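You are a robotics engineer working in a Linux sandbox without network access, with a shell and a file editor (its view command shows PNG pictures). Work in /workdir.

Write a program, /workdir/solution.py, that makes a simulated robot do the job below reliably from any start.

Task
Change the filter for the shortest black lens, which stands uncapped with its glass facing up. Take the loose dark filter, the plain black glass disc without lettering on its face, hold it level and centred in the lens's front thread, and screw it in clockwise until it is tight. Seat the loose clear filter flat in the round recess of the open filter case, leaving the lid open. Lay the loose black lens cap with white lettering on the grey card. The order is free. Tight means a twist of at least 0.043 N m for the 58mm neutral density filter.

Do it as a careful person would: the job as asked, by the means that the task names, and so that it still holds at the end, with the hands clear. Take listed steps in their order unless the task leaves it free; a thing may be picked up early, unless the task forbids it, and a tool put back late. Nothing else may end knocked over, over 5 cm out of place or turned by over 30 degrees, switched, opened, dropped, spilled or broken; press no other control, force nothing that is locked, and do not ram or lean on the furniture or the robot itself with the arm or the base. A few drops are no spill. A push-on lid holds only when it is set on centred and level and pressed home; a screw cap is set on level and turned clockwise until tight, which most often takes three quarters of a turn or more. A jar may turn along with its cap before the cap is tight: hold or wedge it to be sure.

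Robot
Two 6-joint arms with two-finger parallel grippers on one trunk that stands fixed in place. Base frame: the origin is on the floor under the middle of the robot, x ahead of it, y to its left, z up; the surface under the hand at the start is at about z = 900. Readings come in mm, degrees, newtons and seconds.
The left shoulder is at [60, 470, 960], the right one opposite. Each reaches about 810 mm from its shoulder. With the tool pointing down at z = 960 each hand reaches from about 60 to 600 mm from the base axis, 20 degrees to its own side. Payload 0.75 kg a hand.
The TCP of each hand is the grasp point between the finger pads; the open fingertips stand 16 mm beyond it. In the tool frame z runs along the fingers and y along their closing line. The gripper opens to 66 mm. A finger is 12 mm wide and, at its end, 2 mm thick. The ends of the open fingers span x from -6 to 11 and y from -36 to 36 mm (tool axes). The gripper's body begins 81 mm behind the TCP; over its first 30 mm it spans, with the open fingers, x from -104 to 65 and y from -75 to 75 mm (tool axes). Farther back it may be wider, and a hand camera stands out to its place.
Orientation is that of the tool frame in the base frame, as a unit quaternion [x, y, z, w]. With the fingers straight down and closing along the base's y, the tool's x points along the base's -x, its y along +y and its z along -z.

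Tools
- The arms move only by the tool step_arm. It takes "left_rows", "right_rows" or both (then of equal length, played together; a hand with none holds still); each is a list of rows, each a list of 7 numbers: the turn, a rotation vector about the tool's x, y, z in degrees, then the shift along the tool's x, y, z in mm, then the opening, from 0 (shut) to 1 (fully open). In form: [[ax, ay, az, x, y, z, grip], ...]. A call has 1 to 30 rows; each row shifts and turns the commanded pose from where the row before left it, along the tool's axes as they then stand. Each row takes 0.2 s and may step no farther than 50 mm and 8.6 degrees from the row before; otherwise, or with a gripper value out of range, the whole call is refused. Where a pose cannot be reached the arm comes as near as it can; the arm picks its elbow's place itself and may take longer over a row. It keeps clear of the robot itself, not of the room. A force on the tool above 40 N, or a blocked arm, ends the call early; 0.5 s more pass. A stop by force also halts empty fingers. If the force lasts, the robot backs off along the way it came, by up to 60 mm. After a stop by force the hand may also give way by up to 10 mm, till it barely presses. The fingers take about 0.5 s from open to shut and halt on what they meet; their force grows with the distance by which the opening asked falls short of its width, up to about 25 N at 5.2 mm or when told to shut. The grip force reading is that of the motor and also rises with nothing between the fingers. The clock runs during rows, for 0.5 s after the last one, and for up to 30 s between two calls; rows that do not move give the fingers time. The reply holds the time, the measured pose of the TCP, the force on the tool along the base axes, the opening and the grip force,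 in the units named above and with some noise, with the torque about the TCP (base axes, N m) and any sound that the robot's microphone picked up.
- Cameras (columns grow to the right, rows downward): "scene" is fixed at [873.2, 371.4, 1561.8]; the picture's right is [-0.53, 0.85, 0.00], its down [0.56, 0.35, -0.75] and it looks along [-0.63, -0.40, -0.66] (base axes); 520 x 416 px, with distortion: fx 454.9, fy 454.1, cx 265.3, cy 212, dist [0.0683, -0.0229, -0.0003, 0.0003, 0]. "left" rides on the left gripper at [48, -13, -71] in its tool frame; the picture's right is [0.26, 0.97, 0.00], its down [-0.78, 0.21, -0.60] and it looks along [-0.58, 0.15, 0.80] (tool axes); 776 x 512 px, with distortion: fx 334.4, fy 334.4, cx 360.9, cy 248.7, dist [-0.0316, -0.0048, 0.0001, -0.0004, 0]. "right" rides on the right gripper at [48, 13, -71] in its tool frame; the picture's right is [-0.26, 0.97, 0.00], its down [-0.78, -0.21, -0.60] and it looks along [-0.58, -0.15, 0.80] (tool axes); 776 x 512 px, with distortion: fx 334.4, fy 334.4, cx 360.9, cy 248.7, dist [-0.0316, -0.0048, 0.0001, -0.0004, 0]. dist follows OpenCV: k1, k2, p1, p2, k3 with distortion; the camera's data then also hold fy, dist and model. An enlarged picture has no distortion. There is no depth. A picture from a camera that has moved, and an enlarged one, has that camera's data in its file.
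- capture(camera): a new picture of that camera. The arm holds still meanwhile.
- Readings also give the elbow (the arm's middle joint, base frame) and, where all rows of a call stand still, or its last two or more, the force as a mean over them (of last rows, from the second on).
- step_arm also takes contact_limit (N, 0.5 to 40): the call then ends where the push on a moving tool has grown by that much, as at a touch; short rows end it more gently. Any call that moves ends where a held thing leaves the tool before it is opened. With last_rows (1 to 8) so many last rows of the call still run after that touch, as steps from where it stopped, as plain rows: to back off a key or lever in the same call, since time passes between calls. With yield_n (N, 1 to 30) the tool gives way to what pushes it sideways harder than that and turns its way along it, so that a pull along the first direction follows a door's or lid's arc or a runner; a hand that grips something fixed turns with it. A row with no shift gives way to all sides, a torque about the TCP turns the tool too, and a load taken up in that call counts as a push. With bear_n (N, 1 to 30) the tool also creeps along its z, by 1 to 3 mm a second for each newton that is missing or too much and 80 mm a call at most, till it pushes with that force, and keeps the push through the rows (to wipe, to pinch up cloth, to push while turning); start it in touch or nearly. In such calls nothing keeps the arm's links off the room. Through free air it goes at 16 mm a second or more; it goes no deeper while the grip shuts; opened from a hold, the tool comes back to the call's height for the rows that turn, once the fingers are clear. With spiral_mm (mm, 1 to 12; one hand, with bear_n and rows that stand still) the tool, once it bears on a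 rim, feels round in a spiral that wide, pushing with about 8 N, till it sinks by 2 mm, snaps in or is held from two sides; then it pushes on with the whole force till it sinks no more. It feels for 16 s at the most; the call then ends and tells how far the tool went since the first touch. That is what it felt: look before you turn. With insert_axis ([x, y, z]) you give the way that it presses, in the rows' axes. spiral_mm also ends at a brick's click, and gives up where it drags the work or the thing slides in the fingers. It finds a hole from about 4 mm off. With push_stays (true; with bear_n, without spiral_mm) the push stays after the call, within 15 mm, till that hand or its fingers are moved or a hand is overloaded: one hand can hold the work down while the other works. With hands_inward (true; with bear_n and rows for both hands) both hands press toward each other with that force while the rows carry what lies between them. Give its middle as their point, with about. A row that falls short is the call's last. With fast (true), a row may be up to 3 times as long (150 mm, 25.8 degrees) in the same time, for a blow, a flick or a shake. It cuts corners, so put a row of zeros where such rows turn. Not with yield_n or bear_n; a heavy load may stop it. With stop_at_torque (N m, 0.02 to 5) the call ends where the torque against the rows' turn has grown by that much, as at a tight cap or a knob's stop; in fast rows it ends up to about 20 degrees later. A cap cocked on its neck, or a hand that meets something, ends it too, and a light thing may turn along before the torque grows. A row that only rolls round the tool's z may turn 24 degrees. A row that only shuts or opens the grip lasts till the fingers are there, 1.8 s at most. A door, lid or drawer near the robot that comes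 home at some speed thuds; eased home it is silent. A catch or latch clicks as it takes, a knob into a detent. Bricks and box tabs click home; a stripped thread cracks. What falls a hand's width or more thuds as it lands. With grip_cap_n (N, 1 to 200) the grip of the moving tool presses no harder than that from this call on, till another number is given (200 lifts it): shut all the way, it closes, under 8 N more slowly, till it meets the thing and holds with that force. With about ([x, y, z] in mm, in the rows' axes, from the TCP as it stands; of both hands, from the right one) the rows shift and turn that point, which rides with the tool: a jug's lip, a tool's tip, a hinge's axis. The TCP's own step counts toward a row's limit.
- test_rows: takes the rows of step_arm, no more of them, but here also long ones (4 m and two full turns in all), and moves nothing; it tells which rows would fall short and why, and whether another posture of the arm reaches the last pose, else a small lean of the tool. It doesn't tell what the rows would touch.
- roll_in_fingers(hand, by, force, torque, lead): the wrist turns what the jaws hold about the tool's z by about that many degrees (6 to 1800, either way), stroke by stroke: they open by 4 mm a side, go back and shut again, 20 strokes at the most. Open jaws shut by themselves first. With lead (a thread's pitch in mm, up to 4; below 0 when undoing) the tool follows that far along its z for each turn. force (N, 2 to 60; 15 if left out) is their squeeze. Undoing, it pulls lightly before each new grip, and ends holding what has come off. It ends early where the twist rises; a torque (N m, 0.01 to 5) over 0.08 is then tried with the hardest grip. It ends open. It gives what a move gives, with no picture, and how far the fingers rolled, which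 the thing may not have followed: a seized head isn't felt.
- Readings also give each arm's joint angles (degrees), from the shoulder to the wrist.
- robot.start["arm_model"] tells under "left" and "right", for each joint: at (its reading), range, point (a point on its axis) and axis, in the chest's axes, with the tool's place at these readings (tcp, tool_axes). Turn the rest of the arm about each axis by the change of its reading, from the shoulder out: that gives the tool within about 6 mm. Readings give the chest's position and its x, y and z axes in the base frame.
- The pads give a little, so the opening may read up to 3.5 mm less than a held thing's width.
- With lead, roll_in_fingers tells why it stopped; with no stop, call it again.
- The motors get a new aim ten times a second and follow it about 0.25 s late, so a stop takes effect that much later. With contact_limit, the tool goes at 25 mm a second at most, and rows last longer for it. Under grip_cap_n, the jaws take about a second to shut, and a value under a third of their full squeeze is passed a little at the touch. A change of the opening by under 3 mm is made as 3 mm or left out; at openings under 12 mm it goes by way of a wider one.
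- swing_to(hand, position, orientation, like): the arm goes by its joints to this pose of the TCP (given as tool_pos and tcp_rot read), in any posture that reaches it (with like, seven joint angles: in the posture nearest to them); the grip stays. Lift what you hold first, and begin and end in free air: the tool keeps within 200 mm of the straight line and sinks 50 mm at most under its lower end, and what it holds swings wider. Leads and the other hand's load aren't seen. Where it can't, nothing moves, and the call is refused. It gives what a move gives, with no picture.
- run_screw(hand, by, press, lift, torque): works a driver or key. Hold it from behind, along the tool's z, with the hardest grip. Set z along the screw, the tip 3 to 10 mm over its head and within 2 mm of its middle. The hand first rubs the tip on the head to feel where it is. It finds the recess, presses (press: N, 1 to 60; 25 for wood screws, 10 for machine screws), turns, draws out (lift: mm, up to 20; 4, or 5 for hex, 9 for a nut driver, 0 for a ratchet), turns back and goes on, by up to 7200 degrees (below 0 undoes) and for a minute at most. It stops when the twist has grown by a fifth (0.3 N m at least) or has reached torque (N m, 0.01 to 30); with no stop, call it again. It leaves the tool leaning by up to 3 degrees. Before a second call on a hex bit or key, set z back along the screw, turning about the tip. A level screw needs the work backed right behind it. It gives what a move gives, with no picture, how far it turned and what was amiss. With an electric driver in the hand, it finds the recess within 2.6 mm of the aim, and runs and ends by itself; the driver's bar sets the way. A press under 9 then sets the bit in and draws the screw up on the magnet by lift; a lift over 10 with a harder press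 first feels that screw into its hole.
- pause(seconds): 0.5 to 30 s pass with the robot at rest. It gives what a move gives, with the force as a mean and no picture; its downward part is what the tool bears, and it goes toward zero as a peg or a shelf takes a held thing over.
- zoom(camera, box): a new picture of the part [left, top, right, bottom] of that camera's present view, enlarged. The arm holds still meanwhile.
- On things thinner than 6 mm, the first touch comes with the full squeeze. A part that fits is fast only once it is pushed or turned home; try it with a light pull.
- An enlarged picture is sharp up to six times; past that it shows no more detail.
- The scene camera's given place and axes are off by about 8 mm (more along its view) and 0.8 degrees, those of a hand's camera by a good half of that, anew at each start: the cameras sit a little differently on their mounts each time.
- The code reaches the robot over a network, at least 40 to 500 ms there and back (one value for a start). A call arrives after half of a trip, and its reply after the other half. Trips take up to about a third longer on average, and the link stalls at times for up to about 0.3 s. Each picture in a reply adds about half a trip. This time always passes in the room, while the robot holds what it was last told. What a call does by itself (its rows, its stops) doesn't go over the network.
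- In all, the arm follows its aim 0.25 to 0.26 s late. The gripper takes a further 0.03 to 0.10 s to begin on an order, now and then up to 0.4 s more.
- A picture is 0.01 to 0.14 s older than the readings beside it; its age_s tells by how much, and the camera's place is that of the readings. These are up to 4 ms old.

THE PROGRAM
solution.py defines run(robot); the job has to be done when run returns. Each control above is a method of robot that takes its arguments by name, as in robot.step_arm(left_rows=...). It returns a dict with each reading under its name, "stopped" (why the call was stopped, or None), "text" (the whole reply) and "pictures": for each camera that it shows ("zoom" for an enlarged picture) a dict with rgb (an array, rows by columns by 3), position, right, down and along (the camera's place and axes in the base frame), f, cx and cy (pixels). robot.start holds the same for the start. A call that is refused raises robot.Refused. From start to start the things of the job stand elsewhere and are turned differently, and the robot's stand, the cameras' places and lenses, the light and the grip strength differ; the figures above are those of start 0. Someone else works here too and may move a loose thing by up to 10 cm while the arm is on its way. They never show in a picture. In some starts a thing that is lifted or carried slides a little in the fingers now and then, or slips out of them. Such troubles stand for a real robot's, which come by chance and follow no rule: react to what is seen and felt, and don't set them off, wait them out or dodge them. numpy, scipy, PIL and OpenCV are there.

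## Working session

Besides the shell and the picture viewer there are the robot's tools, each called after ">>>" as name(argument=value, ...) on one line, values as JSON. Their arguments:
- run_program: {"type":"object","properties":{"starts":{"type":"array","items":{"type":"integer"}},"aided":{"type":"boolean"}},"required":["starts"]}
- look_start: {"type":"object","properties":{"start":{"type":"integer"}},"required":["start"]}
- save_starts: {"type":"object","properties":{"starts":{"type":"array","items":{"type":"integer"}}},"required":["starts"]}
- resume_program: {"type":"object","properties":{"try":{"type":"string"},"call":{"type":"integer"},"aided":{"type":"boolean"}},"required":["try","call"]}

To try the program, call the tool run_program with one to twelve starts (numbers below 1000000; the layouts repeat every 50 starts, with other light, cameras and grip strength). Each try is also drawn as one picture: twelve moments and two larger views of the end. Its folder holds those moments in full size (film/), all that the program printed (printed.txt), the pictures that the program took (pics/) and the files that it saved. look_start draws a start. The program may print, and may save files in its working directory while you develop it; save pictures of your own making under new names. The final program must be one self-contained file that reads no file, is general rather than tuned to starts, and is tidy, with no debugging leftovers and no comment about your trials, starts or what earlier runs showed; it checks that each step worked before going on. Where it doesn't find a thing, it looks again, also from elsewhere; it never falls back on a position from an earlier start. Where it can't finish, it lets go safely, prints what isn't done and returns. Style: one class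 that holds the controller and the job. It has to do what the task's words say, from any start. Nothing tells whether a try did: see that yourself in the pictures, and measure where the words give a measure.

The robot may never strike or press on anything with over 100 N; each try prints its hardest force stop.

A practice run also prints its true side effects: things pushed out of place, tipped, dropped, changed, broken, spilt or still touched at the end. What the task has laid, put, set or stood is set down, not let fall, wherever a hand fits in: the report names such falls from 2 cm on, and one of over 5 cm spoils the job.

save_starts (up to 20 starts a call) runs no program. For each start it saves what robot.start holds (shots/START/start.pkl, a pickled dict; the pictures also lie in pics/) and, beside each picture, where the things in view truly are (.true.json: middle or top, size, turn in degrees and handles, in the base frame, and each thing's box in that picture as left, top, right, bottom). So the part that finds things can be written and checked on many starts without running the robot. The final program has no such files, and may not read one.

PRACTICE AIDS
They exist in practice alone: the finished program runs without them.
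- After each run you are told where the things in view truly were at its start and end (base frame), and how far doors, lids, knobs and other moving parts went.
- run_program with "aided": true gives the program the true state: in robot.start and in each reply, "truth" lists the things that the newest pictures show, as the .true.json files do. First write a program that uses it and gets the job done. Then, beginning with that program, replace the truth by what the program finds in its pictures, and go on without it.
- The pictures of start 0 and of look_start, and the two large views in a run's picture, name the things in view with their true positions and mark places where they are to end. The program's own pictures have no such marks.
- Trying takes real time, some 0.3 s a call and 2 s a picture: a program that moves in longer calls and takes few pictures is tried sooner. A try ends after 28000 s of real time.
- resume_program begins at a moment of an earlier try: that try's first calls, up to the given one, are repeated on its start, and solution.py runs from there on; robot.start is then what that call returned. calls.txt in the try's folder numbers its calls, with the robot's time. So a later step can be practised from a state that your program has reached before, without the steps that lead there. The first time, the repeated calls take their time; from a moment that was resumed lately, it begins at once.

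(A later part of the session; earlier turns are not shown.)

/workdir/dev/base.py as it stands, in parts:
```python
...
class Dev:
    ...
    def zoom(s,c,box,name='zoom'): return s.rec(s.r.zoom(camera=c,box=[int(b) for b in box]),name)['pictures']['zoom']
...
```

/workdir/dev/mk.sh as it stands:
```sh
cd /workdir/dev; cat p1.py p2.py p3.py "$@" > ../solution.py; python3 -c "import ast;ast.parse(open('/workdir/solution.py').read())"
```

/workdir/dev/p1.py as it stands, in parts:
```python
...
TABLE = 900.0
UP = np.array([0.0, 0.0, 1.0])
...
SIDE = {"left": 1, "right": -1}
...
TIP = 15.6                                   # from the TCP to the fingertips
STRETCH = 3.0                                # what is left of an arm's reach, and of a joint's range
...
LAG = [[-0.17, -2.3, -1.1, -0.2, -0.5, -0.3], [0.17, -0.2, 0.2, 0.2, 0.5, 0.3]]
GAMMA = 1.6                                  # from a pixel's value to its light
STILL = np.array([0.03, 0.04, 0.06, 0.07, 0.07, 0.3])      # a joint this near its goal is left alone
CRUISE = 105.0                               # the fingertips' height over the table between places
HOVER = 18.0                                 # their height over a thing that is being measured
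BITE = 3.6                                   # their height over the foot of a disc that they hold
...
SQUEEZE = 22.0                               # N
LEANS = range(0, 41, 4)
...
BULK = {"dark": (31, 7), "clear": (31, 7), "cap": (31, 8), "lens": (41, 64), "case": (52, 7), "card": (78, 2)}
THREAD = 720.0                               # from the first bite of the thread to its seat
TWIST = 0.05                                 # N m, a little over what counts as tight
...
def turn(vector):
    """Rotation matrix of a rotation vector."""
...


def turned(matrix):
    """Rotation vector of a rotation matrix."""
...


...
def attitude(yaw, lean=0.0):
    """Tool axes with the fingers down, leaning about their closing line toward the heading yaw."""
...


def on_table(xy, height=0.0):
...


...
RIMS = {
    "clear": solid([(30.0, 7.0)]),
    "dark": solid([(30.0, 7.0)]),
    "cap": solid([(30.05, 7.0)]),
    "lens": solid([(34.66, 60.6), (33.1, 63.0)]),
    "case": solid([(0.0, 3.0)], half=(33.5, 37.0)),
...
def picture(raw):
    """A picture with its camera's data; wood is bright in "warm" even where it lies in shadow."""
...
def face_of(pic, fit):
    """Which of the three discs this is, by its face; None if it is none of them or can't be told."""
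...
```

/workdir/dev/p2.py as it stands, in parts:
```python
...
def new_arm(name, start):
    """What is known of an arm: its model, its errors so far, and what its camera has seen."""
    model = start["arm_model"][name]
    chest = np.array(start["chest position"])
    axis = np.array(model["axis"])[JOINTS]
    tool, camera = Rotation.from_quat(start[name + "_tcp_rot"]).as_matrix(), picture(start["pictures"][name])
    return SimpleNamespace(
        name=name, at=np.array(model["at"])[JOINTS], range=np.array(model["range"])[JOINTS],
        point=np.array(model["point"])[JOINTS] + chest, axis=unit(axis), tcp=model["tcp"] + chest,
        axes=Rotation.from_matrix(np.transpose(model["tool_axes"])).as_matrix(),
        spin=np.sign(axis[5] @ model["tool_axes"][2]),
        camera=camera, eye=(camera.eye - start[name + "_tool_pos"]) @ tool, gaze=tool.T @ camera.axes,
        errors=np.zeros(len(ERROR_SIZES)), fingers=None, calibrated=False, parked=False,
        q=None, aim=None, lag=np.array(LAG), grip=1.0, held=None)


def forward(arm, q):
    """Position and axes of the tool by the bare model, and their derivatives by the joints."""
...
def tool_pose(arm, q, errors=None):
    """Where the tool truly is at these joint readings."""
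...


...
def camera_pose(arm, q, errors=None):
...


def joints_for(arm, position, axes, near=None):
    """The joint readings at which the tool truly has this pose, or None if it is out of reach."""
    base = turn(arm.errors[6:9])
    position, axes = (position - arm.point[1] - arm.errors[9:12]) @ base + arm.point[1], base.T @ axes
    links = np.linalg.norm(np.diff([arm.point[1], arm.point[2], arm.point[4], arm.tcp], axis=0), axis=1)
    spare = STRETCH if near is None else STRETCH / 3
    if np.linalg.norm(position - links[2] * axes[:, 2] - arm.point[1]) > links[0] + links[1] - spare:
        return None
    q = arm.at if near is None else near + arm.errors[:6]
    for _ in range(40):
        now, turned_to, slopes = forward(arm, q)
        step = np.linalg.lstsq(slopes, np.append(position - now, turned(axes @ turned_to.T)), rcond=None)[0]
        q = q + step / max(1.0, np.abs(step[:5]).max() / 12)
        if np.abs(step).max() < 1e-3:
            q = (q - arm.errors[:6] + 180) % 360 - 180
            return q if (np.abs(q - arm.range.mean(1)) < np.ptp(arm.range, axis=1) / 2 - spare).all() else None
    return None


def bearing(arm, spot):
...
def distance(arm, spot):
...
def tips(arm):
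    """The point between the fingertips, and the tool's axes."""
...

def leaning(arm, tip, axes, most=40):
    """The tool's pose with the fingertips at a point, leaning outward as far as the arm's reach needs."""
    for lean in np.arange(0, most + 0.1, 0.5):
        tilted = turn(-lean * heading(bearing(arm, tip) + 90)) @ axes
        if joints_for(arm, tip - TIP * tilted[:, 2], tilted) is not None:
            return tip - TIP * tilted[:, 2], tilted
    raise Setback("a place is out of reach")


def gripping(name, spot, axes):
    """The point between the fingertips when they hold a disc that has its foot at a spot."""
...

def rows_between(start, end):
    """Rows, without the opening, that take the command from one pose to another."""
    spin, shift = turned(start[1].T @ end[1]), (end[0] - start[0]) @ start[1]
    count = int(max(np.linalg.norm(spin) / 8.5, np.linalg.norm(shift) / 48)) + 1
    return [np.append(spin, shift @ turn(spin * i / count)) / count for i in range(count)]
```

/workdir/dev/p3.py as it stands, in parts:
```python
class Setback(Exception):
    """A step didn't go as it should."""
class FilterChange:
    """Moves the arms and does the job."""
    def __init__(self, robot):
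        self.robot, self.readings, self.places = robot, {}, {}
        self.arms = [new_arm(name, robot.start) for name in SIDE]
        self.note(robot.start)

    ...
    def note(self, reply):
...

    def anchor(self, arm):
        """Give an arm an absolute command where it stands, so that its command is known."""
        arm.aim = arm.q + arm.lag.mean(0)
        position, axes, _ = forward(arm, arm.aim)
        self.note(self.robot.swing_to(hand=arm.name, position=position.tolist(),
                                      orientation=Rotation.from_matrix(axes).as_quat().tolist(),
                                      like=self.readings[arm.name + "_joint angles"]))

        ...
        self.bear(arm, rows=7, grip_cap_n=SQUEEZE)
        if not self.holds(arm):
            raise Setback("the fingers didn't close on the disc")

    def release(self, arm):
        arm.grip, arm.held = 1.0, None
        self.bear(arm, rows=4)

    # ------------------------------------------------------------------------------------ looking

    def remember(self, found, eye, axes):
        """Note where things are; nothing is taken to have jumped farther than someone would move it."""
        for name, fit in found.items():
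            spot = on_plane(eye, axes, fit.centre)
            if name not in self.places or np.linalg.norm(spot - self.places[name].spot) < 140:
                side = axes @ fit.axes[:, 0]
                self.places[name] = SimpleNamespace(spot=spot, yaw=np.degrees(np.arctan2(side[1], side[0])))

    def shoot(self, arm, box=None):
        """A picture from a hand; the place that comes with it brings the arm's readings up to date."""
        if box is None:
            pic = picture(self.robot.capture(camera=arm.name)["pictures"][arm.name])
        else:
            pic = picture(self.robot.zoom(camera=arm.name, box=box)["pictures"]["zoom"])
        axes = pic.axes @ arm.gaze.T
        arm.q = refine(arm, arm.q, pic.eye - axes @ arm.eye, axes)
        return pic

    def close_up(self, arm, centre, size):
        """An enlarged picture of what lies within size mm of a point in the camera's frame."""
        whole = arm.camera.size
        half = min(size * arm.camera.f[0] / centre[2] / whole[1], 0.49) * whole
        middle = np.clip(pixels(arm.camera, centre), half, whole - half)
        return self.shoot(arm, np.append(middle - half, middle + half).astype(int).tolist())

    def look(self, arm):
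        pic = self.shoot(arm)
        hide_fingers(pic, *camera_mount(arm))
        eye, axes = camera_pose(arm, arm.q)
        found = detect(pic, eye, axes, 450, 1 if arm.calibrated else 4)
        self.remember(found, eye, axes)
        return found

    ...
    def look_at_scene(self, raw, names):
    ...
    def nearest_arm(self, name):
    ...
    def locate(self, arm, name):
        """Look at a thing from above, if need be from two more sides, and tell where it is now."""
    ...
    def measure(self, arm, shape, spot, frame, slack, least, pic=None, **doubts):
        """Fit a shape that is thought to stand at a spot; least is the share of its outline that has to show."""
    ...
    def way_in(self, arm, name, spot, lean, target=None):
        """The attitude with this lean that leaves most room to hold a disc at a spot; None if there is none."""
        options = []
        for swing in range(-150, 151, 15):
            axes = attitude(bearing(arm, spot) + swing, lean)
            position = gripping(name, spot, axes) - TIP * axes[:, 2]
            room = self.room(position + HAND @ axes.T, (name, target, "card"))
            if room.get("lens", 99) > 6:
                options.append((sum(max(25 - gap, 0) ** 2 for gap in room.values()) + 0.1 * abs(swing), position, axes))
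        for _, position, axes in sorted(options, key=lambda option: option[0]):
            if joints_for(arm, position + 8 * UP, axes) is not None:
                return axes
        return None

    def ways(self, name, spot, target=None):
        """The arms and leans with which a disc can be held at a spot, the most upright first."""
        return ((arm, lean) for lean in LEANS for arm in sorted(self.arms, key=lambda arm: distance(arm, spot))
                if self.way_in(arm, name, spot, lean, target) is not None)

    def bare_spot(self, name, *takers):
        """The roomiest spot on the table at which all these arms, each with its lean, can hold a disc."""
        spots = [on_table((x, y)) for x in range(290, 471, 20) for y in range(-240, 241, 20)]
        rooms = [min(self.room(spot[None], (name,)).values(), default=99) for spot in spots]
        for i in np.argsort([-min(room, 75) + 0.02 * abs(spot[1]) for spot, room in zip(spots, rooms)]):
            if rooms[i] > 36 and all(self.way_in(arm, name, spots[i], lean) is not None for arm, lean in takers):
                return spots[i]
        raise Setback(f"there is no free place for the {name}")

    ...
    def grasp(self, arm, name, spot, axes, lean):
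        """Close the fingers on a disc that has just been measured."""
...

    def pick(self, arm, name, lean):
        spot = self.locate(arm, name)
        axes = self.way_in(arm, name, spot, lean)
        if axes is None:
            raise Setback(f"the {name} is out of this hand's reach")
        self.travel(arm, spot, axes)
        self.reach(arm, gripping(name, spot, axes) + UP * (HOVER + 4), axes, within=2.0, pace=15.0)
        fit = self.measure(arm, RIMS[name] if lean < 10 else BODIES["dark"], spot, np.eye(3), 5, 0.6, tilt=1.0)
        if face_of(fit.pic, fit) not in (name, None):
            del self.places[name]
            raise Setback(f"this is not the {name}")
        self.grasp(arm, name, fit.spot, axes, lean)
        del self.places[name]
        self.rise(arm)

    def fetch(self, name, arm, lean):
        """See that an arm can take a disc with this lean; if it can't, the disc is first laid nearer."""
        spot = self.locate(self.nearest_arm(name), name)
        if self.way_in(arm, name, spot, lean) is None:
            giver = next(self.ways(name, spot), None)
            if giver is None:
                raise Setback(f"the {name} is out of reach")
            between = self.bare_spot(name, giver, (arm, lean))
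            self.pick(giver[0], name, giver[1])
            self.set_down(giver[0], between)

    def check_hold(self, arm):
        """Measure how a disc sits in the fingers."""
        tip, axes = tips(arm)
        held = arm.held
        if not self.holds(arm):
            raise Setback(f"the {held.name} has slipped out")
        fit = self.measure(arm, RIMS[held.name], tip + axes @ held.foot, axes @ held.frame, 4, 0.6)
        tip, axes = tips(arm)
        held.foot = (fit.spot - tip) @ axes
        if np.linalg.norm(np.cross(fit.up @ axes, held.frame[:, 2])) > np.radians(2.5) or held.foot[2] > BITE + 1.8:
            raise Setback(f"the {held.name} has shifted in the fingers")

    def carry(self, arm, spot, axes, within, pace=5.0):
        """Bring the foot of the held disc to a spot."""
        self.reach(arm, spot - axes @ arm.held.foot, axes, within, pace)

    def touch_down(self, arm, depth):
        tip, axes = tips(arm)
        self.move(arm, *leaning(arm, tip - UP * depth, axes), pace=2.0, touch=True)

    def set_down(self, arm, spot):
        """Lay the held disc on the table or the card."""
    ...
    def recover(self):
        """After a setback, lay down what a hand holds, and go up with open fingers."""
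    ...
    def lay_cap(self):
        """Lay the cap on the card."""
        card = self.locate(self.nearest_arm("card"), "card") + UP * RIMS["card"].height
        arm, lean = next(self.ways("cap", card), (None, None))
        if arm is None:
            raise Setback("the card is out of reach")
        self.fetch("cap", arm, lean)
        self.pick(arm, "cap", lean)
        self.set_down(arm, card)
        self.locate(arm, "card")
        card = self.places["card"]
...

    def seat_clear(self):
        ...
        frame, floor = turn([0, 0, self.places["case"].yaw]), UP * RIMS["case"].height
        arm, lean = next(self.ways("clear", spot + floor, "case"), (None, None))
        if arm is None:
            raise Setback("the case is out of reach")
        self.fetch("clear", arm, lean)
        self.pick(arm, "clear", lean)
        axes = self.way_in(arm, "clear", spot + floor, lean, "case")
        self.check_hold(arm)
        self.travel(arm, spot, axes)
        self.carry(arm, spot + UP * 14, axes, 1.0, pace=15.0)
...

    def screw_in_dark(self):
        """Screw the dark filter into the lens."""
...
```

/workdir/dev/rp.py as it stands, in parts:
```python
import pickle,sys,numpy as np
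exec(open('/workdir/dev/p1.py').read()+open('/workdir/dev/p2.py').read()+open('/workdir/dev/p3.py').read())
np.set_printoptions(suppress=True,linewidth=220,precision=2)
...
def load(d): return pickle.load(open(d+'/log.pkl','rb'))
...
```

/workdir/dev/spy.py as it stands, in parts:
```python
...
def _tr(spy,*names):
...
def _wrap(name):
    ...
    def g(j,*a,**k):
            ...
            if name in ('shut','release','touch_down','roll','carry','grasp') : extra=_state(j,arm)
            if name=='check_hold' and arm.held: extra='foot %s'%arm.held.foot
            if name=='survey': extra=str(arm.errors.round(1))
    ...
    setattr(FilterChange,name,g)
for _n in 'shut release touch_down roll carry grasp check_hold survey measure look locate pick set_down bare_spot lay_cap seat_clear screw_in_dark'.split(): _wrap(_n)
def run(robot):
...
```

```bash
cd /workdir && cat plot.py dev/plot.py 2>/dev/null | head -30; python3 - <<'E'
import pickle,numpy as np
np.set_printoptions(suppress=True,linewidth=200,precision=2)
D=pickle.load(open('/workdir/runs/022_start5/x1.pkl','rb'))
STILL = np.array([0.03, 0.04, 0.06, 0.07, 0.07, 0.3]) 
for part in (D[32:48],D[80:96]):
  for jn in (0,1,2,4):
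    R=[]
    for var,q0,goal,q,lag in part:
        way=np.sign(goal-q0)*(np.abs(goal-q0)>STILL); lead=goal+lag.mean(0)+way*np.ptp(lag,axis=0)/2
        R.append((lead[jn]-q0[jn],goal[jn]-q0[jn],q[jn]-q0[jn],lead[jn]-q[jn]))
    R=np.array(R); R=R[R[:,0].argsort()]
    print('joint',jn,var); print(' lead-q0',R[:,0]); print(' want   ',R[:,1]); print(' moved  ',R[:,2]); print(' lead-q ',R[:,3])
E
```

```text
import numpy as np,cv2
COL=[(200,0,0),(0,0,220),(0,150,0),(0,140,200),(180,0,180),(90,90,90)]
def plot(series,title='',W=500,H=260,x=None):
    im=np.full((H,W,3),255,np.uint8); a=np.concatenate([np.asarray(s,float) for s in series]); lo,hi=np.nanmin(a),np.nanmax(a); hi=max(hi,lo+1e-6)
    st=10**np.floor(np.log10((hi-lo)/2.5)); st*=5 if (hi-lo)/st>14 else 2 if (hi-lo)/st>8 else 1
    Y=lambda v:H-12-(np.asarray(v)-lo)/(hi-lo)*(H-34)
    for g in np.arange(np.ceil(lo/st)*st,hi,st):
        cv2.line(im,(40,int(Y(g))),(W,int(Y(g))),(225,225,225)); cv2.putText(im,'%.4g'%round(g,6),(0,int(Y(g))+4),0,.38,(0,0,0))
    for s,c in zip(series,COL*3):
        X=np.arange(len(s)) if x is None else np.asarray(x,float); X=45+(X-X.min())/max(np.ptp(X),1e-9)*(W-55)
        P=np.c_[X,Y(s)]; P=P[np.isfinite(P).all(1)].astype(np.int32); cv2.polylines(im,[P],False,c,1,cv2.LINE_AA)
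        for p in P: cv2.circle(im,tuple(map(int,p)),2,c,-1)
    cv2.putText(im,title,(45,13),0,.45,(0,0,0)); return im
def sheet(T,cols,name):
    T=T+[0*T[0]+255]*(-len(T)%cols); cv2.imwrite(name,np.vstack([np.hstack(T[i:i+cols]) for i in range(0,len(T),cols)]))
joint 0 S
 lead-q0 [-0.43 -0.41 -0.2  -0.2  -0.16 -0.12 -0.12 -0.07  0.01  0.07  0.08  0.13  0.15  0.19  0.22  0.36]
 want    [-0.3  -0.23 -0.12 -0.13 -0.08 -0.05 -0.04 -0.03  0.01  0.08  0.06  0.11  0.07  0.13  0.17  0.31]
 moved   [-0.2  -0.27 -0.07 -0.11 -0.08 -0.05 -0.01  0.02  0.01 -0.04  0.06 -0.01  0.21  0.16  0.19  0.3 ]
 lead-q  [-0.23 -0.14 -0.13 -0.09 -0.08 -0.07 -0.11 -0.09  0.    0.11  0.02  0.14 -0.06  0.03  0.03  0.06]
joint 1 S
 lead-q0 [-2.42 -2.32 -2.19 -2.17 -2.14 -1.08 -1.04 -1.03 -1.03  0.06  0.09  0.12  0.13  0.14  0.14  0.27]
 want    [-0.25 -0.21 -0.11 -0.05 -0.06 -0.03  0.01  0.    0.01  0.25  0.05  0.1   0.11  0.09  0.23  0.25]
 moved   [-0.28 -0.2  -0.05 -0.06 -0.06 -0.02  0.07 -0.01 -0.04  0.06  0.31  0.1   0.08  0.15  0.    0.18]
 lead-q  [-2.14 -2.12 -2.14 -2.12 -2.07 -1.06 -1.11 -1.03 -0.99  0.01 -0.22  0.02  0.05 -0.01  0.14  0.1 ]
joint 2 S
 lead-q0 [-1.44 -1.28 -1.17 -1.04 -1.02 -1.   -0.99 -0.95 -0.41 -0.4   0.09  0.1   0.11  0.12  0.43  0.64]
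 want    [-0.65 -0.39 -0.31 -0.28 -0.43 -0.2  -0.1  -0.08 -0.01  0.03  0.12  0.11  0.16  0.12  0.38  0.67]
 moved   [-0.59 -0.37 -0.57 -0.01 -0.12 -0.05 -0.32 -0.1   0.08 -0.03  0.02  0.08  0.08  0.19  0.46  0.69]
 lead-q  [-0.85 -0.91 -0.59 -1.02 -0.91 -0.95 -0.67 -0.85 -0.49 -0.38  0.07  0.02  0.04 -0.07 -0.03 -0.04]
joint 4 S
 lead-q0 [-0.46 -0.43 -0.31 -0.12 -0.01  0.01  0.02  0.02  0.02  0.12  0.2   0.25  0.29  0.3   0.4   0.47]
 want    [-0.34 -0.41 -0.29 -0.14 -0.03 -0.04  0.   -0.04  0.01  0.07  0.17  0.17  0.16  0.2   0.38  0.35]
 moved   [-0.35 -0.31 -0.36  0.05  0.01 -0.03 -0.02  0.04 -0.02 -0.04  0.03  0.25  0.13  0.24  0.17  0.57]
 lead-q  [-0.11 -0.12  0.05 -0.17 -0.02  0.04  0.04 -0.02  0.04  0.16  0.16 -0.    0.15  0.06  0.23 -0.1 ]
joint 0 S
 lead-q0 [-0.38 -0.37 -0.25 -0.18 -0.17 -0.13  0.04  0.09  0.15  0.17  0.18  0.2   0.2   0.2   0.28  0.28]
 want    [-0.2  -0.15 -0.1  -0.1  -0.04 -0.05 -0.01  0.04  0.06  0.06  0.13  0.09  0.07  0.04  0.19  0.18]
 moved   [-0.27 -0.2  -0.15 -0.09 -0.11 -0.05 -0.    0.03  0.1   0.02  0.02  0.12  0.01  0.09  0.22  0.17]
 lead-q  [-0.12 -0.17 -0.1  -0.09 -0.06 -0.08  0.04  0.06  0.05  0.15  0.17  0.07  0.19  0.11  0.06  0.11]
joint 1 S
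 lead-q0 [-3.35 -3.22 -3.13 -2.97 -2.94 -2.87 -1.67 -1.54 -0.46 -0.37 -0.29 -0.21 -0.16 -0.13 -0.07  0.1 ]
 want    [-0.61 -0.43 -0.2  -0.13 -0.07 -0.09  0.01  0.03  0.08  0.09  0.12  0.23  0.2   0.27  0.42  0.51]
 moved   [-0.22 -0.52 -0.33 -0.26 -0.06 -0.03 -0.01 -0.04  0.02  0.   -0.02  0.15  0.33  0.4   0.51  0.57]
 lead-q  [-3.13 -2.7  -2.8  -2.7  -2.88 -2.84 -1.67 -1.5  -0.48 -0.37 -0.28 -0.37 -0.49 -0.53 -0.59 -0.47]
joint 2 S
 lead-q0 [-1.29 -1.13 -1.1  -1.08 -1.03 -0.93 -0.89 -0.83 -0.64 -0.51 -0.24  0.2   0.39  0.58  0.72  0.74]
 want    [-0.44 -0.66 -0.6  -0.56 -0.11 -0.46 -0.11 -0.43 -0.23 -0.07  0.    0.62  0.63  0.63  1.    0.84]
 moved   [-0.29 -0.56 -0.74 -0.81 -0.24 -0.47 -0.8  -0.42 -0.02  0.01 -0.19  0.24  0.65  0.57  0.53  1.17]
 lead-q  [-1.   -0.57 -0.36 -0.28 -0.79 -0.46 -0.09 -0.41 -0.63 -0.52 -0.04 -0.05 -0.26  0.01  0.18 -0.43]
joint 4 S
 lead-q0 [-1.19 -0.66 -0.52 -0.41 -0.22 -0.1   0.12  0.14  0.22  0.23  0.27  0.41  0.43  0.44  0.47  0.56]
 want    [-1.   -0.55 -0.39 -0.41 -0.24 -0.1   0.18  0.15  0.23  0.31  0.23  0.44  0.44  0.33  0.15  0.21]
 moved   [-1.32 -0.6  -0.63 -0.36 -0.16 -0.12  0.36  0.14  0.09 -0.06  0.54  0.65  0.45  0.65  1.    0.24]
 lead-q  [ 0.13 -0.06  0.11 -0.05 -0.06  0.02 -0.24  0.    0.13  0.3  -0.27 -0.24 -0.02 -0.21 -0.52  0.32]
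```

```bash
cd /workdir
cp dev/p3.py dev/p3_021.py; python3 - <<'E'
import re
p='/workdir/dev/p3.py'; s=open(p).read()
a=s.index('    def anchor(self, arm):'); b=s.index('    # ------------------------------------------------------------------------------------ looking')
s=s[:a]+'''    def command(self, arm, aim):
        """Give the joints an absolute command near where they stand; tells why they stopped, if they did."""
        position, axes, _ = forward(arm, aim)
        reply = self.note(self.robot.swing_to(hand=arm.name, position=position.tolist(),
                                              orientation=Rotation.from_matrix(axes).as_quat().tolist(),
                                              like=self.readings[arm.name + "_joint angles"]))
        arm.aim = None if reply["stopped"] else aim
        return reply["stopped"]

    def rest(self, arm, push=0.0):
        """Put the command in the middle of the joints' friction, where nothing creeps, or push down from there."""
        if self.command(arm, arm.q + arm.lag.mean(0) + push * PRESS):
            raise Setback(f"the {arm.name} arm doesn't come to rest")

    def play(self, arm, rows, **options):
        """Run rows of six numbers with the arm's present opening; tells why they stopped, if they did."""
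        rows = [[*map(float, row), arm.grip] for row in rows]
        for first in range(0, len(rows), 30):
            reply = self.note(self.robot.step_arm(**{arm.name + "_rows": rows[first:first + 30]}, **options))
            if reply["stopped"]:
                arm.aim = None
                return reply["stopped"]
        return None

    def move(self, arm, position, axes, pace):
        """Go straight to a true pose, with the command leading each joint by what its friction takes.

        Returns the way each joint last turned, or None if the move was stopped.
        """
        if arm.aim is None:
            self.rest(arm)
        arm.parked = False
        path, ways = straight_path(arm, position, axes, pace)
        aims = path + arm.lag.mean(0) + ways * np.ptp(arm.lag, axis=0) / 2
        if np.linalg.norm(position - tool_pose(arm, arm.q)[0]) < 4 and np.abs(path[-1] - arm.q).max() < 3:
            stopped = self.command(arm, aims[-1])
        else:
            poses = [forward(arm, aim) for aim in (arm.aim, *aims)]
            arm.aim = aims[-1]
            stopped = self.play(arm, [row for ends in zip(poses, poses[1:]) for row in rows_between(*ends)] + [np.zeros(6)])
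        if arm.held and not self.holds(arm):
            raise Setback(f"the {arm.held.name} has slipped out")
        return None if stopped else ways[-1]

    def reach(self, arm, tip, axes, within=5.0, pace=25.0):
        """Bring the fingertips to a point, correct till they are there, and learn the joints' lag on the way.

        The less exact the pose has to be, the farther it keeps from the arm's full stretch, where
        friction reads as a force large enough to stop a move.
        """
        position, axes = leaning(arm, tip, axes, np.clip(5 * within, STRETCH, 25))

        def miss_by():
            now, facing = tips(arm)
            return max(np.linalg.norm((now - tip)[:2]), 0.7 * abs(now[2] - tip[2]),
                       0.7 * np.linalg.norm(turned(facing @ axes.T)))

        lag, hindered = arm.lag.copy(), 0
        for attempt in range(30):
            before = arm.q
            ways = self.move(arm, position, axes, pace)
            if ways is not None:
                learn_lag(arm, ways, far=np.abs(arm.q - before)[1:3].max() > 4)
                if miss_by() < within * max(1, attempt / 12):
                    self.rest(arm)
                    if miss_by() < 1.2 * within * max(1, attempt / 12):
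                        return
            hindered = hindered + 1 if ways is None or miss_by() > within + 1.5 else 0
            if hindered > 4:
                break
        arm.lag = lag
        raise Setback("the hand doesn't come to its place")

    def rise(self, arm, height=CRUISE):
        tip, axes = tips(arm)
        if tip[2] < TABLE + height - 10:
            self.reach(arm, on_table(tip, height), axes, pace=15.0)

    def park(self, arm):
        if not arm.parked:
            self.rise(arm)
            self.reach(arm, on_table((250, 470 * SIDE[arm.name]), 210), attitude(0), within=15.0)
            arm.parked = True

    def travel(self, arm, spot, axes, height=CRUISE):
        """Go over a spot, high above all things and with the other arm out of the way."""
        self.park(self.arms[arm is self.arms[0]])
        self.rise(arm)
        self.reach(arm, on_table(spot, height), axes)

    def roll(self, arm, by, pace, **options):
        """Turn the hand clockwise about its own axis; tells how far it went, and whether it was stopped."""
        start, count = arm.q[5], int(abs(by) / pace) + 1
        arm.aim = arm.aim + np.eye(6)[5] * by * arm.spin
        stopped = self.play(arm, [[0, 0, by / count, 0, 0, 0]] * count, **options)
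        return arm.spin * (arm.q[5] - start), bool(stopped)

    def holds(self, arm):
        """Whether the shut fingers stand a disc's width apart."""
        return arm.grip == 0 and 56.5 < self.readings[arm.name + "_finger_gap"] < 63.5

    def shut(self, arm):
        arm.grip = 0.0
        self.play(arm, np.zeros((7, 6)), grip_cap_n=SQUEEZE)
        if not self.holds(arm):
            raise Setback("the fingers didn't close on the disc")

    def release(self, arm):
        self.rest(arm)
        arm.grip, arm.held = 1.0, None
        self.play(arm, np.zeros((4, 6)))

'''+s[b:]
a=s.index('        """A picture from a hand; the place'); b=s.index('    def close_up(')
s=s[:s.index('    def shoot(')]+s[b:]
s=s.replace('''        return self.shoot(arm, np.append(middle - half, middle + half).astype(int).tolist())
''','''        box = np.append(middle - half, middle + half).astype(int).tolist()
        return picture(self.robot.zoom(camera=arm.name, box=box)["pictures"]["zoom"])
''').replace('''        pic = self.shoot(arm)
''','''        pic = picture(self.robot.capture(camera=arm.name)["pictures"][arm.name])
''')
s=s.replace("if joints_for(arm, position + 8 * UP, axes) is not None:","if joints_for(arm, position + 8 * UP, axes, spare=10) is not None:")
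a=s.index('    def pick(self'); b=s.index('    def carry(')
s=s[:a]+'''    def pick(self, arm, name, lean):
        spot = self.locate(arm, name)
        axes = self.way_in(arm, name, spot, lean)
        if axes is None:
            raise Setback(f"the {name} is out of this hand's reach")
        self.travel(arm, spot, axes)
        self.reach(arm, gripping(name, spot, axes) + UP * (HOVER + 4), axes, within=2.0, pace=15.0)
        fit = self.measure(arm, RIMS[name], spot, np.eye(3), 5, 0.5, tilt=1.0)
        if face_of(fit.pic, fit) not in (name, None):
            del self.places[name]
            raise Setback(f"this is not the {name}")
        self.grasp(arm, name, fit.spot, axes, lean)
        del self.places[name]
        self.rise(arm, 30)
        self.check_hold(arm)

    def fetch(self, name, takers):
        """Get a disc into the first hand of these (arm, lean) that can take it; if none can, lay it nearer first."""
        if not takers:
            raise Setback(f"the place for the {name} is out of reach")
        spot = self.locate(self.nearest_arm(name), name)
        able = [(arm, lean) for arm, lean in takers if self.way_in(arm, name, spot, lean) is not None]
        if not able:
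            givers = self.ways(name, spot)
            if not givers:
                raise Setback(f"the {name} is out of reach")
            between = self.bare_spot(name, givers[0], takers[0])
            self.pick(givers[0][0], name, givers[0][1])
            self.set_down(givers[0][0], between)
        arm, lean = (able or takers)[0]
        self.pick(arm, name, lean)
        return arm

    def check_hold(self, arm):
        """Measure how a disc sits in the fingers."""
        tip, axes = tips(arm)
        held = arm.held
        fit = self.measure(arm, RIMS[held.name], tip + axes @ held.foot, axes @ held.frame, 4, 0.5)
        held.foot = (fit.spot - tip) @ axes
        if np.linalg.norm(np.cross(fit.up @ axes, held.frame[:, 2])) > np.radians(4) or held.foot[2] > BITE + 2.2:
            raise Setback(f"the {held.name} has shifted in the fingers")

'''+s[b:]
s=s.replace('''        self.move(arm, *leaning(arm, tip - UP * depth, axes), pace=2.0, touch=True)
''','''        self.move(arm, *leaning(arm, tip - UP * depth, axes, STRETCH), pace=2.0)
''')
a=s.index('        return ((arm, lean) for lean in LEANS'); b=s.index('    def bare_spot(')
s=s[:a]+'''        ways = [(arm, lean) for lean in LEANS for arm in sorted(self.arms, key=lambda arm: distance(arm, spot))
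                if self.way_in(arm, name, spot, lean, target) is not None]
        return [(arm, lean) for arm, lean in ways if lean <= ways[0][1] + 8]

'''+s[b:]
s=s.replace('''        arm, lean = next(self.ways("cap", card), (None, None))
        if arm is None:
            raise Setback("the card is out of reach")
        self.fetch("cap", arm, lean)
        self.pick(arm, "cap", lean)
''','''        arm = self.fetch("cap", self.ways("cap", card))
''')
s=s.replace('''        arm, lean = next(self.ways("clear", spot + floor, "case"), (None, None))
        if arm is None:
            raise Setback("the case is out of reach")
        self.fetch("clear", arm, lean)
        self.pick(arm, "clear", lean)
        axes = self.way_in(arm, "clear", spot + floor, lean, "case")
        self.check_hold(arm)
''','''        arm = self.fetch("clear", self.ways("clear", spot + floor, "case"))
        lean = arm.held.lean
        axes = self.way_in(arm, "clear", spot + floor, lean, "case")
''')
a=s.index('    def screw_in_dark(')
s=s[:a]+'''    def hover_over_lens(self, arm, spot):
        """Measure the lens from just above it, with the wrist wound back for a stroke; tells its foot and that attitude."""
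        top = UP * RIMS["lens"].height
        ahead = joints_for(arm, *leaning(arm, spot + top, attitude(bearing(arm, spot)), STRETCH))
        axes = attitude(bearing(arm, spot) + STROKE / 2 + arm.spin * ahead[5])
        self.reach(arm, spot + top + UP * (HOVER + 8), axes, within=3.0, pace=10.0)
        self.reach(arm, spot + top + UP * HOVER, axes, within=1.5, pace=10.0)
        return self.measure(arm, RIMS["lens"], spot, np.eye(3), 3, 0.6, tilt=1.0, rise=1.0).spot, axes

    def mount_dark(self):
        """Set the dark filter on the lens's thread."""
        arm = self.nearest_arm("lens")
        spot, axes = self.hover_over_lens(arm, self.locate(arm, "lens"))
        mouth = spot + UP * RIMS["lens"].height
        self.fetch("dark", [(arm, 0)])
        self.travel(arm, mouth, axes)
        self.carry(arm, mouth + UP * (HOVER - BITE), axes, 1.5)
        self.close_up(arm, (mouth - camera_pose(arm, arm.q)[0]) @ camera_pose(arm, arm.q)[1], 46)
        self.carry(arm, mouth + UP * 3, axes, 0.6)
        self.touch_down(arm, 3.5)
        self.release(arm)
        self.screwed = 0.0

    def screw_in_dark(self):
        """Screw the dark filter into the lens."""
        if self.screwed is None:
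            self.mount_dark()
        else:
            self.locate(self.nearest_arm("lens"), "lens")
        arm, spot = self.nearest_arm("lens"), self.places["lens"].spot
        for _ in range(8):
            self.rise(arm, RIMS["lens"].height + HOVER + 8)
            spot, axes = self.hover_over_lens(arm, spot)
            self.reach(arm, spot + UP * (RIMS["lens"].height + 2.8), axes, within=0.6, pace=3.0)
            self.shut(arm)
            self.rest(arm, push=1.3)
            by, stopped = self.roll(arm, STROKE, 11.5, stop_at_torque=TWIST)
            self.screwed += by
            self.release(arm)
            if stopped and self.screwed > THREAD - 60:
                self.rise(arm, RIMS["lens"].height + HOVER + 8)
                self.hover_over_lens(arm, spot)
                return
        raise Setback("the dark filter doesn't get tight")

    def run(self):
        self.look_at_scene(self.robot.start["pictures"]["scene"], ("lens", "case", "card"))
        for step in (self.calibrate_arms, self.lay_cap, self.seat_clear, self.screw_in_dark):
            for _ in range(4):
                try:
                    self.recover()
                    step()
                    break
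                except (Setback, self.robot.Refused) as setback:
                    print(f"{step.__name__}: {setback}")
            else:
                print(f"Not done: {step.__name__}")
        self.recover()
        for arm in self.arms:
            self.park(arm)


def run(robot):
    FilterChange(robot).run()
'''
s=s.replace('''        self.robot, self.readings, self.places = robot, {}, {}
''','''        self.robot, self.readings, self.places = robot, {}, {}
        self.screwed = None                  # how far the dark filter has been turned since it was set on
''')
open(p,'w').write(s)

p='/workdir/dev/p2.py'; s=open(p).read()
s=s.replace('''def joints_for(arm, position, axes, near=None):
    """The joint readings at which the tool truly has this pose, or None if it is out of reach."""''','''def joints_for(arm, position, axes, near=None, spare=STRETCH / 2):
    """The joint readings at which the tool truly has this pose, or None if that leaves less reach to spare."""''')
s=s.replace('''    spare = STRETCH if near is None else STRETCH / 3
''','')
s=s.replace("np.ptp(arm.range, axis=1) / 2 - spare).all()","np.ptp(arm.range, axis=1) / 2 - min(spare, STRETCH)).all()")
s=s.replace('''def leaning(arm, tip, axes, most=40):''','''def leaning(arm, tip, axes, spare):''').replace("np.arange(0, most + 0.1, 0.5)","np.arange(0, 45, 0.5)").replace("if joints_for(arm, tip - TIP * tilted[:, 2], tilted) is not None:","if joints_for(arm, tip - TIP * tilted[:, 2], tilted, spare=spare) is not None:")
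s=s.replace('''def rows_between(''','''def straight_path(arm, position, axes, pace):
    """Joint angles along a smooth, straight way to a true pose, and the way each joint turns there."""
    goal = joints_for(arm, position, axes)
    start, facing = tool_pose(arm, arm.q)
    bend = np.arccos(min(facing[:, 2] @ axes[:, 2], 1))
    swing = np.degrees(np.cross(facing[:, 2], axes[:, 2])) / np.sinc(bend / np.pi)
    roll = turned((turn(swing) @ facing).T @ axes)[2]
    roll += 360 * round((arm.spin * (goal[5] - arm.q[5]) - roll) / 360)
    count = int(1.5 * max(np.linalg.norm(position - start) / pace, np.degrees(bend) / 4, abs(roll) / 8)) + 1
    shares = 0.5 - 0.5 * np.cos(np.linspace(0, np.pi, count + 1))
    path = [arm.q]
    for share in shares[1:-1]:
        q = joints_for(arm, start + share * (position - start),
                       turn(share * swing) @ facing @ turn([0, 0, share * roll]), path[-1])
        path.append(arm.q + share * (goal - arm.q) if q is None else q)
    path = np.array(path + [goal])
    rates = np.diff(path, axis=0) / np.diff(shares)[:, None]
    return path, (np.sign(rates) * (np.abs(rates) > STILL))[[0, *range(count)]]


def learn_lag(arm, ways, far):
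    """Update by how much the command leads the joints; gravity's part changes on a far move, friction's stays."""
    surprise = (arm.aim - arm.q - arm.lag.mean(0)) * np.abs(ways) - ways * np.ptp(arm.lag, axis=0) / 2
    gain = 0.7 if far else np.where(ways == [[-1], [1]], 0.45, 0.3)
    arm.lag = np.sort(arm.lag + gain * np.clip(surprise, -1.0, 1.0), 0)


def rows_between(''')
s=s.replace('''        camera=camera, eye=(camera.eye - start[name + "_tool_pos"]) @ tool,''','''        camera=camera, eye=(camera.eye - start[name + "_tool_pos"]) @ tool,''')
open(p,'w').write(s)
p='/workdir/dev/p1.py'; s=open(p).read()
s=s.replace('''GAMMA = 1.6 ''','''PRESS = np.array([0, 1.25, 0.45, 0, 0, 0])   # the further lead with which the tool pushes straight down
GAMMA = 1.6 ''')
s=s.replace('''THREAD = 720.0 ''','''STROKE = 330.0                               # what the wrist can roll in one go
THREAD = 720.0 ''')
open(p,'w').write(s)
p='/workdir/dev/spy.py'; s=open(p).read()
s=s.replace("lay_cap seat_clear screw_in_dark'","lay_cap seat_clear mount_dark screw_in_dark'").replace("            if name=='check_hold'","            if name in ('roll','release'): extra+=' '+_tr(spy,'lens','dark') if 'screw_in_dark' in spy.stack else ''\n            if name=='check_hold'")
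open(p,'w').write(s)
E
sh dev/mk.sh spy.py; grep -n "anchor\|\.bear(\|shoot" solution.py
```

```text
(no output)
```

>>> run_program(starts=[0,5,2], aided=true)

```text
start 0: the program ran to its end; ended at 534 s after 336 calls; force stops 0; side effects: none; picture: runs/023_start0/film.png
truly, at the start (base frame, mm): standard prime lens middle [380.0, -120.0, 936.0], turned -90.0 degrees; 58mm UV filter middle [405.0, 121.0, 903.0], turned 66.0 degrees; 58mm UV filter case top [511.0, 247.0, 903.0], turned -131.0 degrees; standard prime front cap middle [284.0, -168.0, 904.0], turned -169.0 degrees; plastic grey card middle [530.0, -71.0, 901.0], turned 84.0 degrees; standard lens focus ring middle [380.0, -120.0, 949.0], turned to 0.0 degrees (shut 0.0, open 110.0); standard prime rear cap middle [380.0, -120.0, 907.0], turned -90.0 degrees; 58mm neutral density filter middle [450.0, -220.0, 903.0], turned -90.0 degrees; 58mm UV filter case lid middle [451.0, 298.0, 905.0], turned to 175.0 degrees (shut 0.0, open 175.0); 58mm UV filter case middle [511.0, 247.0, 904.0], turned -131.0 degrees
truly, at the end (base frame, mm): standard prime lens middle [379.0, -121.0, 936.0], turned -90.0 degrees; 58mm UV filter middle [512.0, 247.0, 907.0], turned 160.0 degrees; 58mm UV filter case top [511.0, 247.0, 903.0], turned -131.0 degrees; standard prime front cap middle [533.0, -72.0, 906.0], turned -176.0 degrees; plastic grey card middle [530.0, -71.0, 901.0], turned 84.0 degrees; 58mm UV filter case lid middle [451.0, 298.0, 905.0], turned to 175.0 degrees (shut 0.0, open 175.0); standard prime focus switch middle [384.0, -158.0, 931.0], slid to 0.0 (shut 0.0, open 4.0); 58mm UV filter case middle [511.0, 247.0, 904.0], turned -131.0 degrees; 58mm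 neutral density filter middle [379.0, -120.0, 967.0], turned 30.0 degrees; standard lens focus ring middle [379.0, -121.0, 949.0], turned to 0.0 degrees (shut 0.0, open 110.0); standard prime rear cap middle [379.0, -121.0, 907.0], turned -90.0 degrees
truly, parts that move: standard lens focus ring turns from 0 (shut) to 110 (open) degrees: 0 at the start, 0 to 0 on the way, 0 at the end; 58mm UV filter case lid turns from 0 (shut) to 175 (open) degrees: 175 at the start, 175 to 175 on the way, 175 at the end; 58mm polarizing filter case lid turns from 0 (shut) to 175 (open) degrees: -0 at the start, -0 to -0 on the way, -0 at the end; 58mm polarizer ring turns from 0 (shut) to 360 (open) degrees: 0 at the start, 0 to 0 on the way, 0 at the end; 82mm UV filter case lid turns from 0 (shut) to 175 (open) degrees: -0 at the start, -0 to -0 on the way, -0 at the end; 58mm neutral density filter case lid turns from 0 (shut) to 175 (open) degrees: -0 at the start, -0 to -0 on the way, -0 at the end; 77mm polarizing filter case lid turns from 0 (shut) to 175 (open) degrees: -0 at the start, -0 to -0 on the way, -0 at the end; 77mm polarizer ring turns from 0 (shut) to 360 (open) degrees: -0 at the start, -0 to -0 on the way, -0 at the end
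lay_cap: a thing isn't where it was expected
lay_cap: the cap has shifted in the fingers
screw_in_dark: the fingers didn't close on the disc
screw_in_dark: a thing isn't where it was expected
screw_in_dark: a thing isn't where it was expected
screw_in_dark: a thing isn't where it was expected
Not done: screw_in_dark

start 5: the program ran to its end; ended at 624 s after 321 calls; force stops 2, the hardest at 40 N; side effects: none; picture: runs/023_start5/film.png
truly, at the start (base frame, mm): standard prime lens middle [380.0, -20.0, 936.0], turned -90.0 degrees; 58mm UV filter middle [383.0, 161.0, 903.0], turned 119.0 degrees; 58mm UV filter case top [539.0, 259.0, 903.0], turned 117.0 degrees; standard prime front cap middle [272.0, -144.0, 904.0], turned 51.0 degrees; plastic grey card middle [514.0, 94.0, 901.0], turned -114.0 degrees; standard lens focus ring middle [380.0, -20.0, 949.0], turned to 0.0 degrees (shut 0.0, open 110.0); standard prime rear cap middle [380.0, -20.0, 907.0], turned -90.0 degrees; 58mm neutral density filter middle [450.0, -120.0, 903.0], turned -90.0 degrees; 58mm UV filter case middle [539.0, 259.0, 904.0], turned 117.0 degrees; 58mm UV filter case lid middle [609.0, 295.0, 905.0], turned to 175.0 degrees (shut 0.0, open 175.0); 58mm neutral density filter case lid middle [650.0, -127.0, 922.0], turned to -0.0 degrees (shut 0.0, open 175.0); 58mm neutral density filter case middle [652.0, -126.0, 913.0], turned -71.0 degrees
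truly, at the end (base frame, mm): standard prime lens middle [380.0, -20.0, 936.0], turned -90.0 degrees; 58mm UV filter middle [539.0, 259.0, 907.0], turned 139.0 degrees; 58mm UV filter case top [539.0, 259.0, 903.0], turned 117.0 degrees; standard prime front cap middle [514.0, 89.0, 906.0], turned 1.0 degrees; plastic grey card middle [514.0, 94.0, 901.0], turned -114.0 degrees; 58mm UV filter case middle [539.0, 259.0, 904.0], turned 117.0 degrees
truly, parts that move: standard lens focus ring turns from 0 (shut) to 110 (open) degrees: 0 at the start, 0 to 0 on the way, 0 at the end; 58mm UV filter case lid turns from 0 (shut) to 175 (open) degrees: 175 at the start, 175 to 175 on the way, 175 at the end; 58mm neutral density filter case lid turns from 0 (shut) to 175 (open) degrees: -0 at the start, -0 to -0 on the way, -0 at the end; 58mm polarizing filter case lid turns from 0 (shut) to 175 (open) degrees: -0 at the start, -0 to -0 on the way, -0 at the end; 58mm polarizer ring turns from 0 (shut) to 360 (open) degrees: 0 at the start, 0 to 0 on the way, 0 at the end; 82mm UV filter case lid turns from 0 (shut) to 175 (open) degrees: -0 at the start, -0 to -0 on the way, -0 at the end; 77mm polarizing filter case lid turns from 0 (shut) to 175 (open) degrees: -0 at the start, -0 to -0 on the way, -0 at the end; 77mm polarizer ring turns from 0 (shut) to 360 (open) degrees: -0 at the start, -0 to -0 on the way, -0 at the end
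screw_in_dark: a thing isn't where it was expected
screw_in_dark: a thing isn't where it was expected
screw_in_dark: a thing isn't where it was expected
screw_in_dark: a thing isn't where it was expected
Not done: screw_in_dark

start 2: the program ran to its end; ended at 854 s after 524 calls; force stops 0; side effects: prime cap on the floor; prime cap was dropped, not set down; standard prime front cap was let fall 87 cm into its place; picture: runs/023_start2/film.png
truly, at the start (base frame, mm): standard prime lens middle [430.0, -70.0, 936.0], turned -90.0 degrees; 58mm UV filter middle [443.0, 137.0, 903.0], turned -108.0 degrees; 58mm UV filter case top [473.0, 300.0, 903.0], turned -77.0 degrees; standard prime front cap middle [422.0, -235.0, 904.0], turned 11.0 degrees; plastic grey card middle [603.0, 124.0, 901.0], turned -97.0 degrees; standard lens focus ring middle [430.0, -70.0, 949.0], turned to 0.0 degrees (shut 0.0, open 110.0); standard prime rear cap middle [430.0, -70.0, 907.0], turned -90.0 degrees; 58mm UV filter case lid middle [396.0, 282.0, 905.0], turned to 175.0 degrees (shut 0.0, open 175.0); 58mm neutral density filter middle [500.0, -170.0, 903.0], turned -90.0 degrees; 58mm UV filter case middle [473.0, 300.0, 904.0], turned -77.0 degrees
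truly, at the end (base frame, mm): standard prime lens middle [428.0, -75.0, 936.0], turned -129.0 degrees; 58mm UV filter middle [474.0, 299.0, 907.0], turned -29.0 degrees; 58mm UV filter case top [473.0, 300.0, 903.0], turned -77.0 degrees; standard prime front cap middle [388.0, -8.0, 4.0], turned 70.0 degrees; plastic grey card middle [603.0, 124.0, 901.0], turned -97.0 degrees; 58mm UV filter case lid middle [396.0, 282.0, 905.0], turned to 175.0 degrees (shut 0.0, open 175.0); 58mm UV filter case middle [473.0, 300.0, 904.0], turned -77.0 degrees; standard prime focus switch middle [408.0, -107.0, 931.0], slid to 0.0 (shut 0.0, open 4.0)
truly, parts that move: standard lens focus ring turns from 0 (shut) to 110 (open) degrees: 0 at the start, 0 to 0 on the way, 0 at the end; 58mm UV filter case lid turns from 0 (shut) to 175 (open) degrees: 175 at the start, 175 to 175 on the way, 175 at the end; 58mm polarizing filter case lid turns from 0 (shut) to 175 (open) degrees: -0 at the start, -0 to -0 on the way, -0 at the end; 58mm polarizer ring turns from 0 (shut) to 360 (open) degrees: 0 at the start, 0 to 0 on the way, 0 at the end; 82mm UV filter case lid turns from 0 (shut) to 175 (open) degrees: -0 at the start, -0 to -0 on the way, -0 at the end; 58mm neutral density filter case lid turns from 0 (shut) to 175 (open) degrees: -0 at the start, -0 to -0 on the way, -0 at the end; 77mm polarizing filter case lid turns from 0 (shut) to 175 (open) degrees: -0 at the start, -0 to -0 on the way, -0 at the end; 77mm polarizer ring turns from 0 (shut) to 360 (open) degrees: -0 at the start, -0 to -0 on the way, -0 at the end
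lay_cap: the cap is no longer where it was
lay_cap: the cap isn't to be found
lay_cap: the cap isn't to be found
lay_cap: the cap isn't to be found
Not done: lay_cap
screw_in_dark: a thing isn't where it was expected
screw_in_dark: a thing isn't where it was expected
screw_in_dark: a thing isn't where it was expected
```

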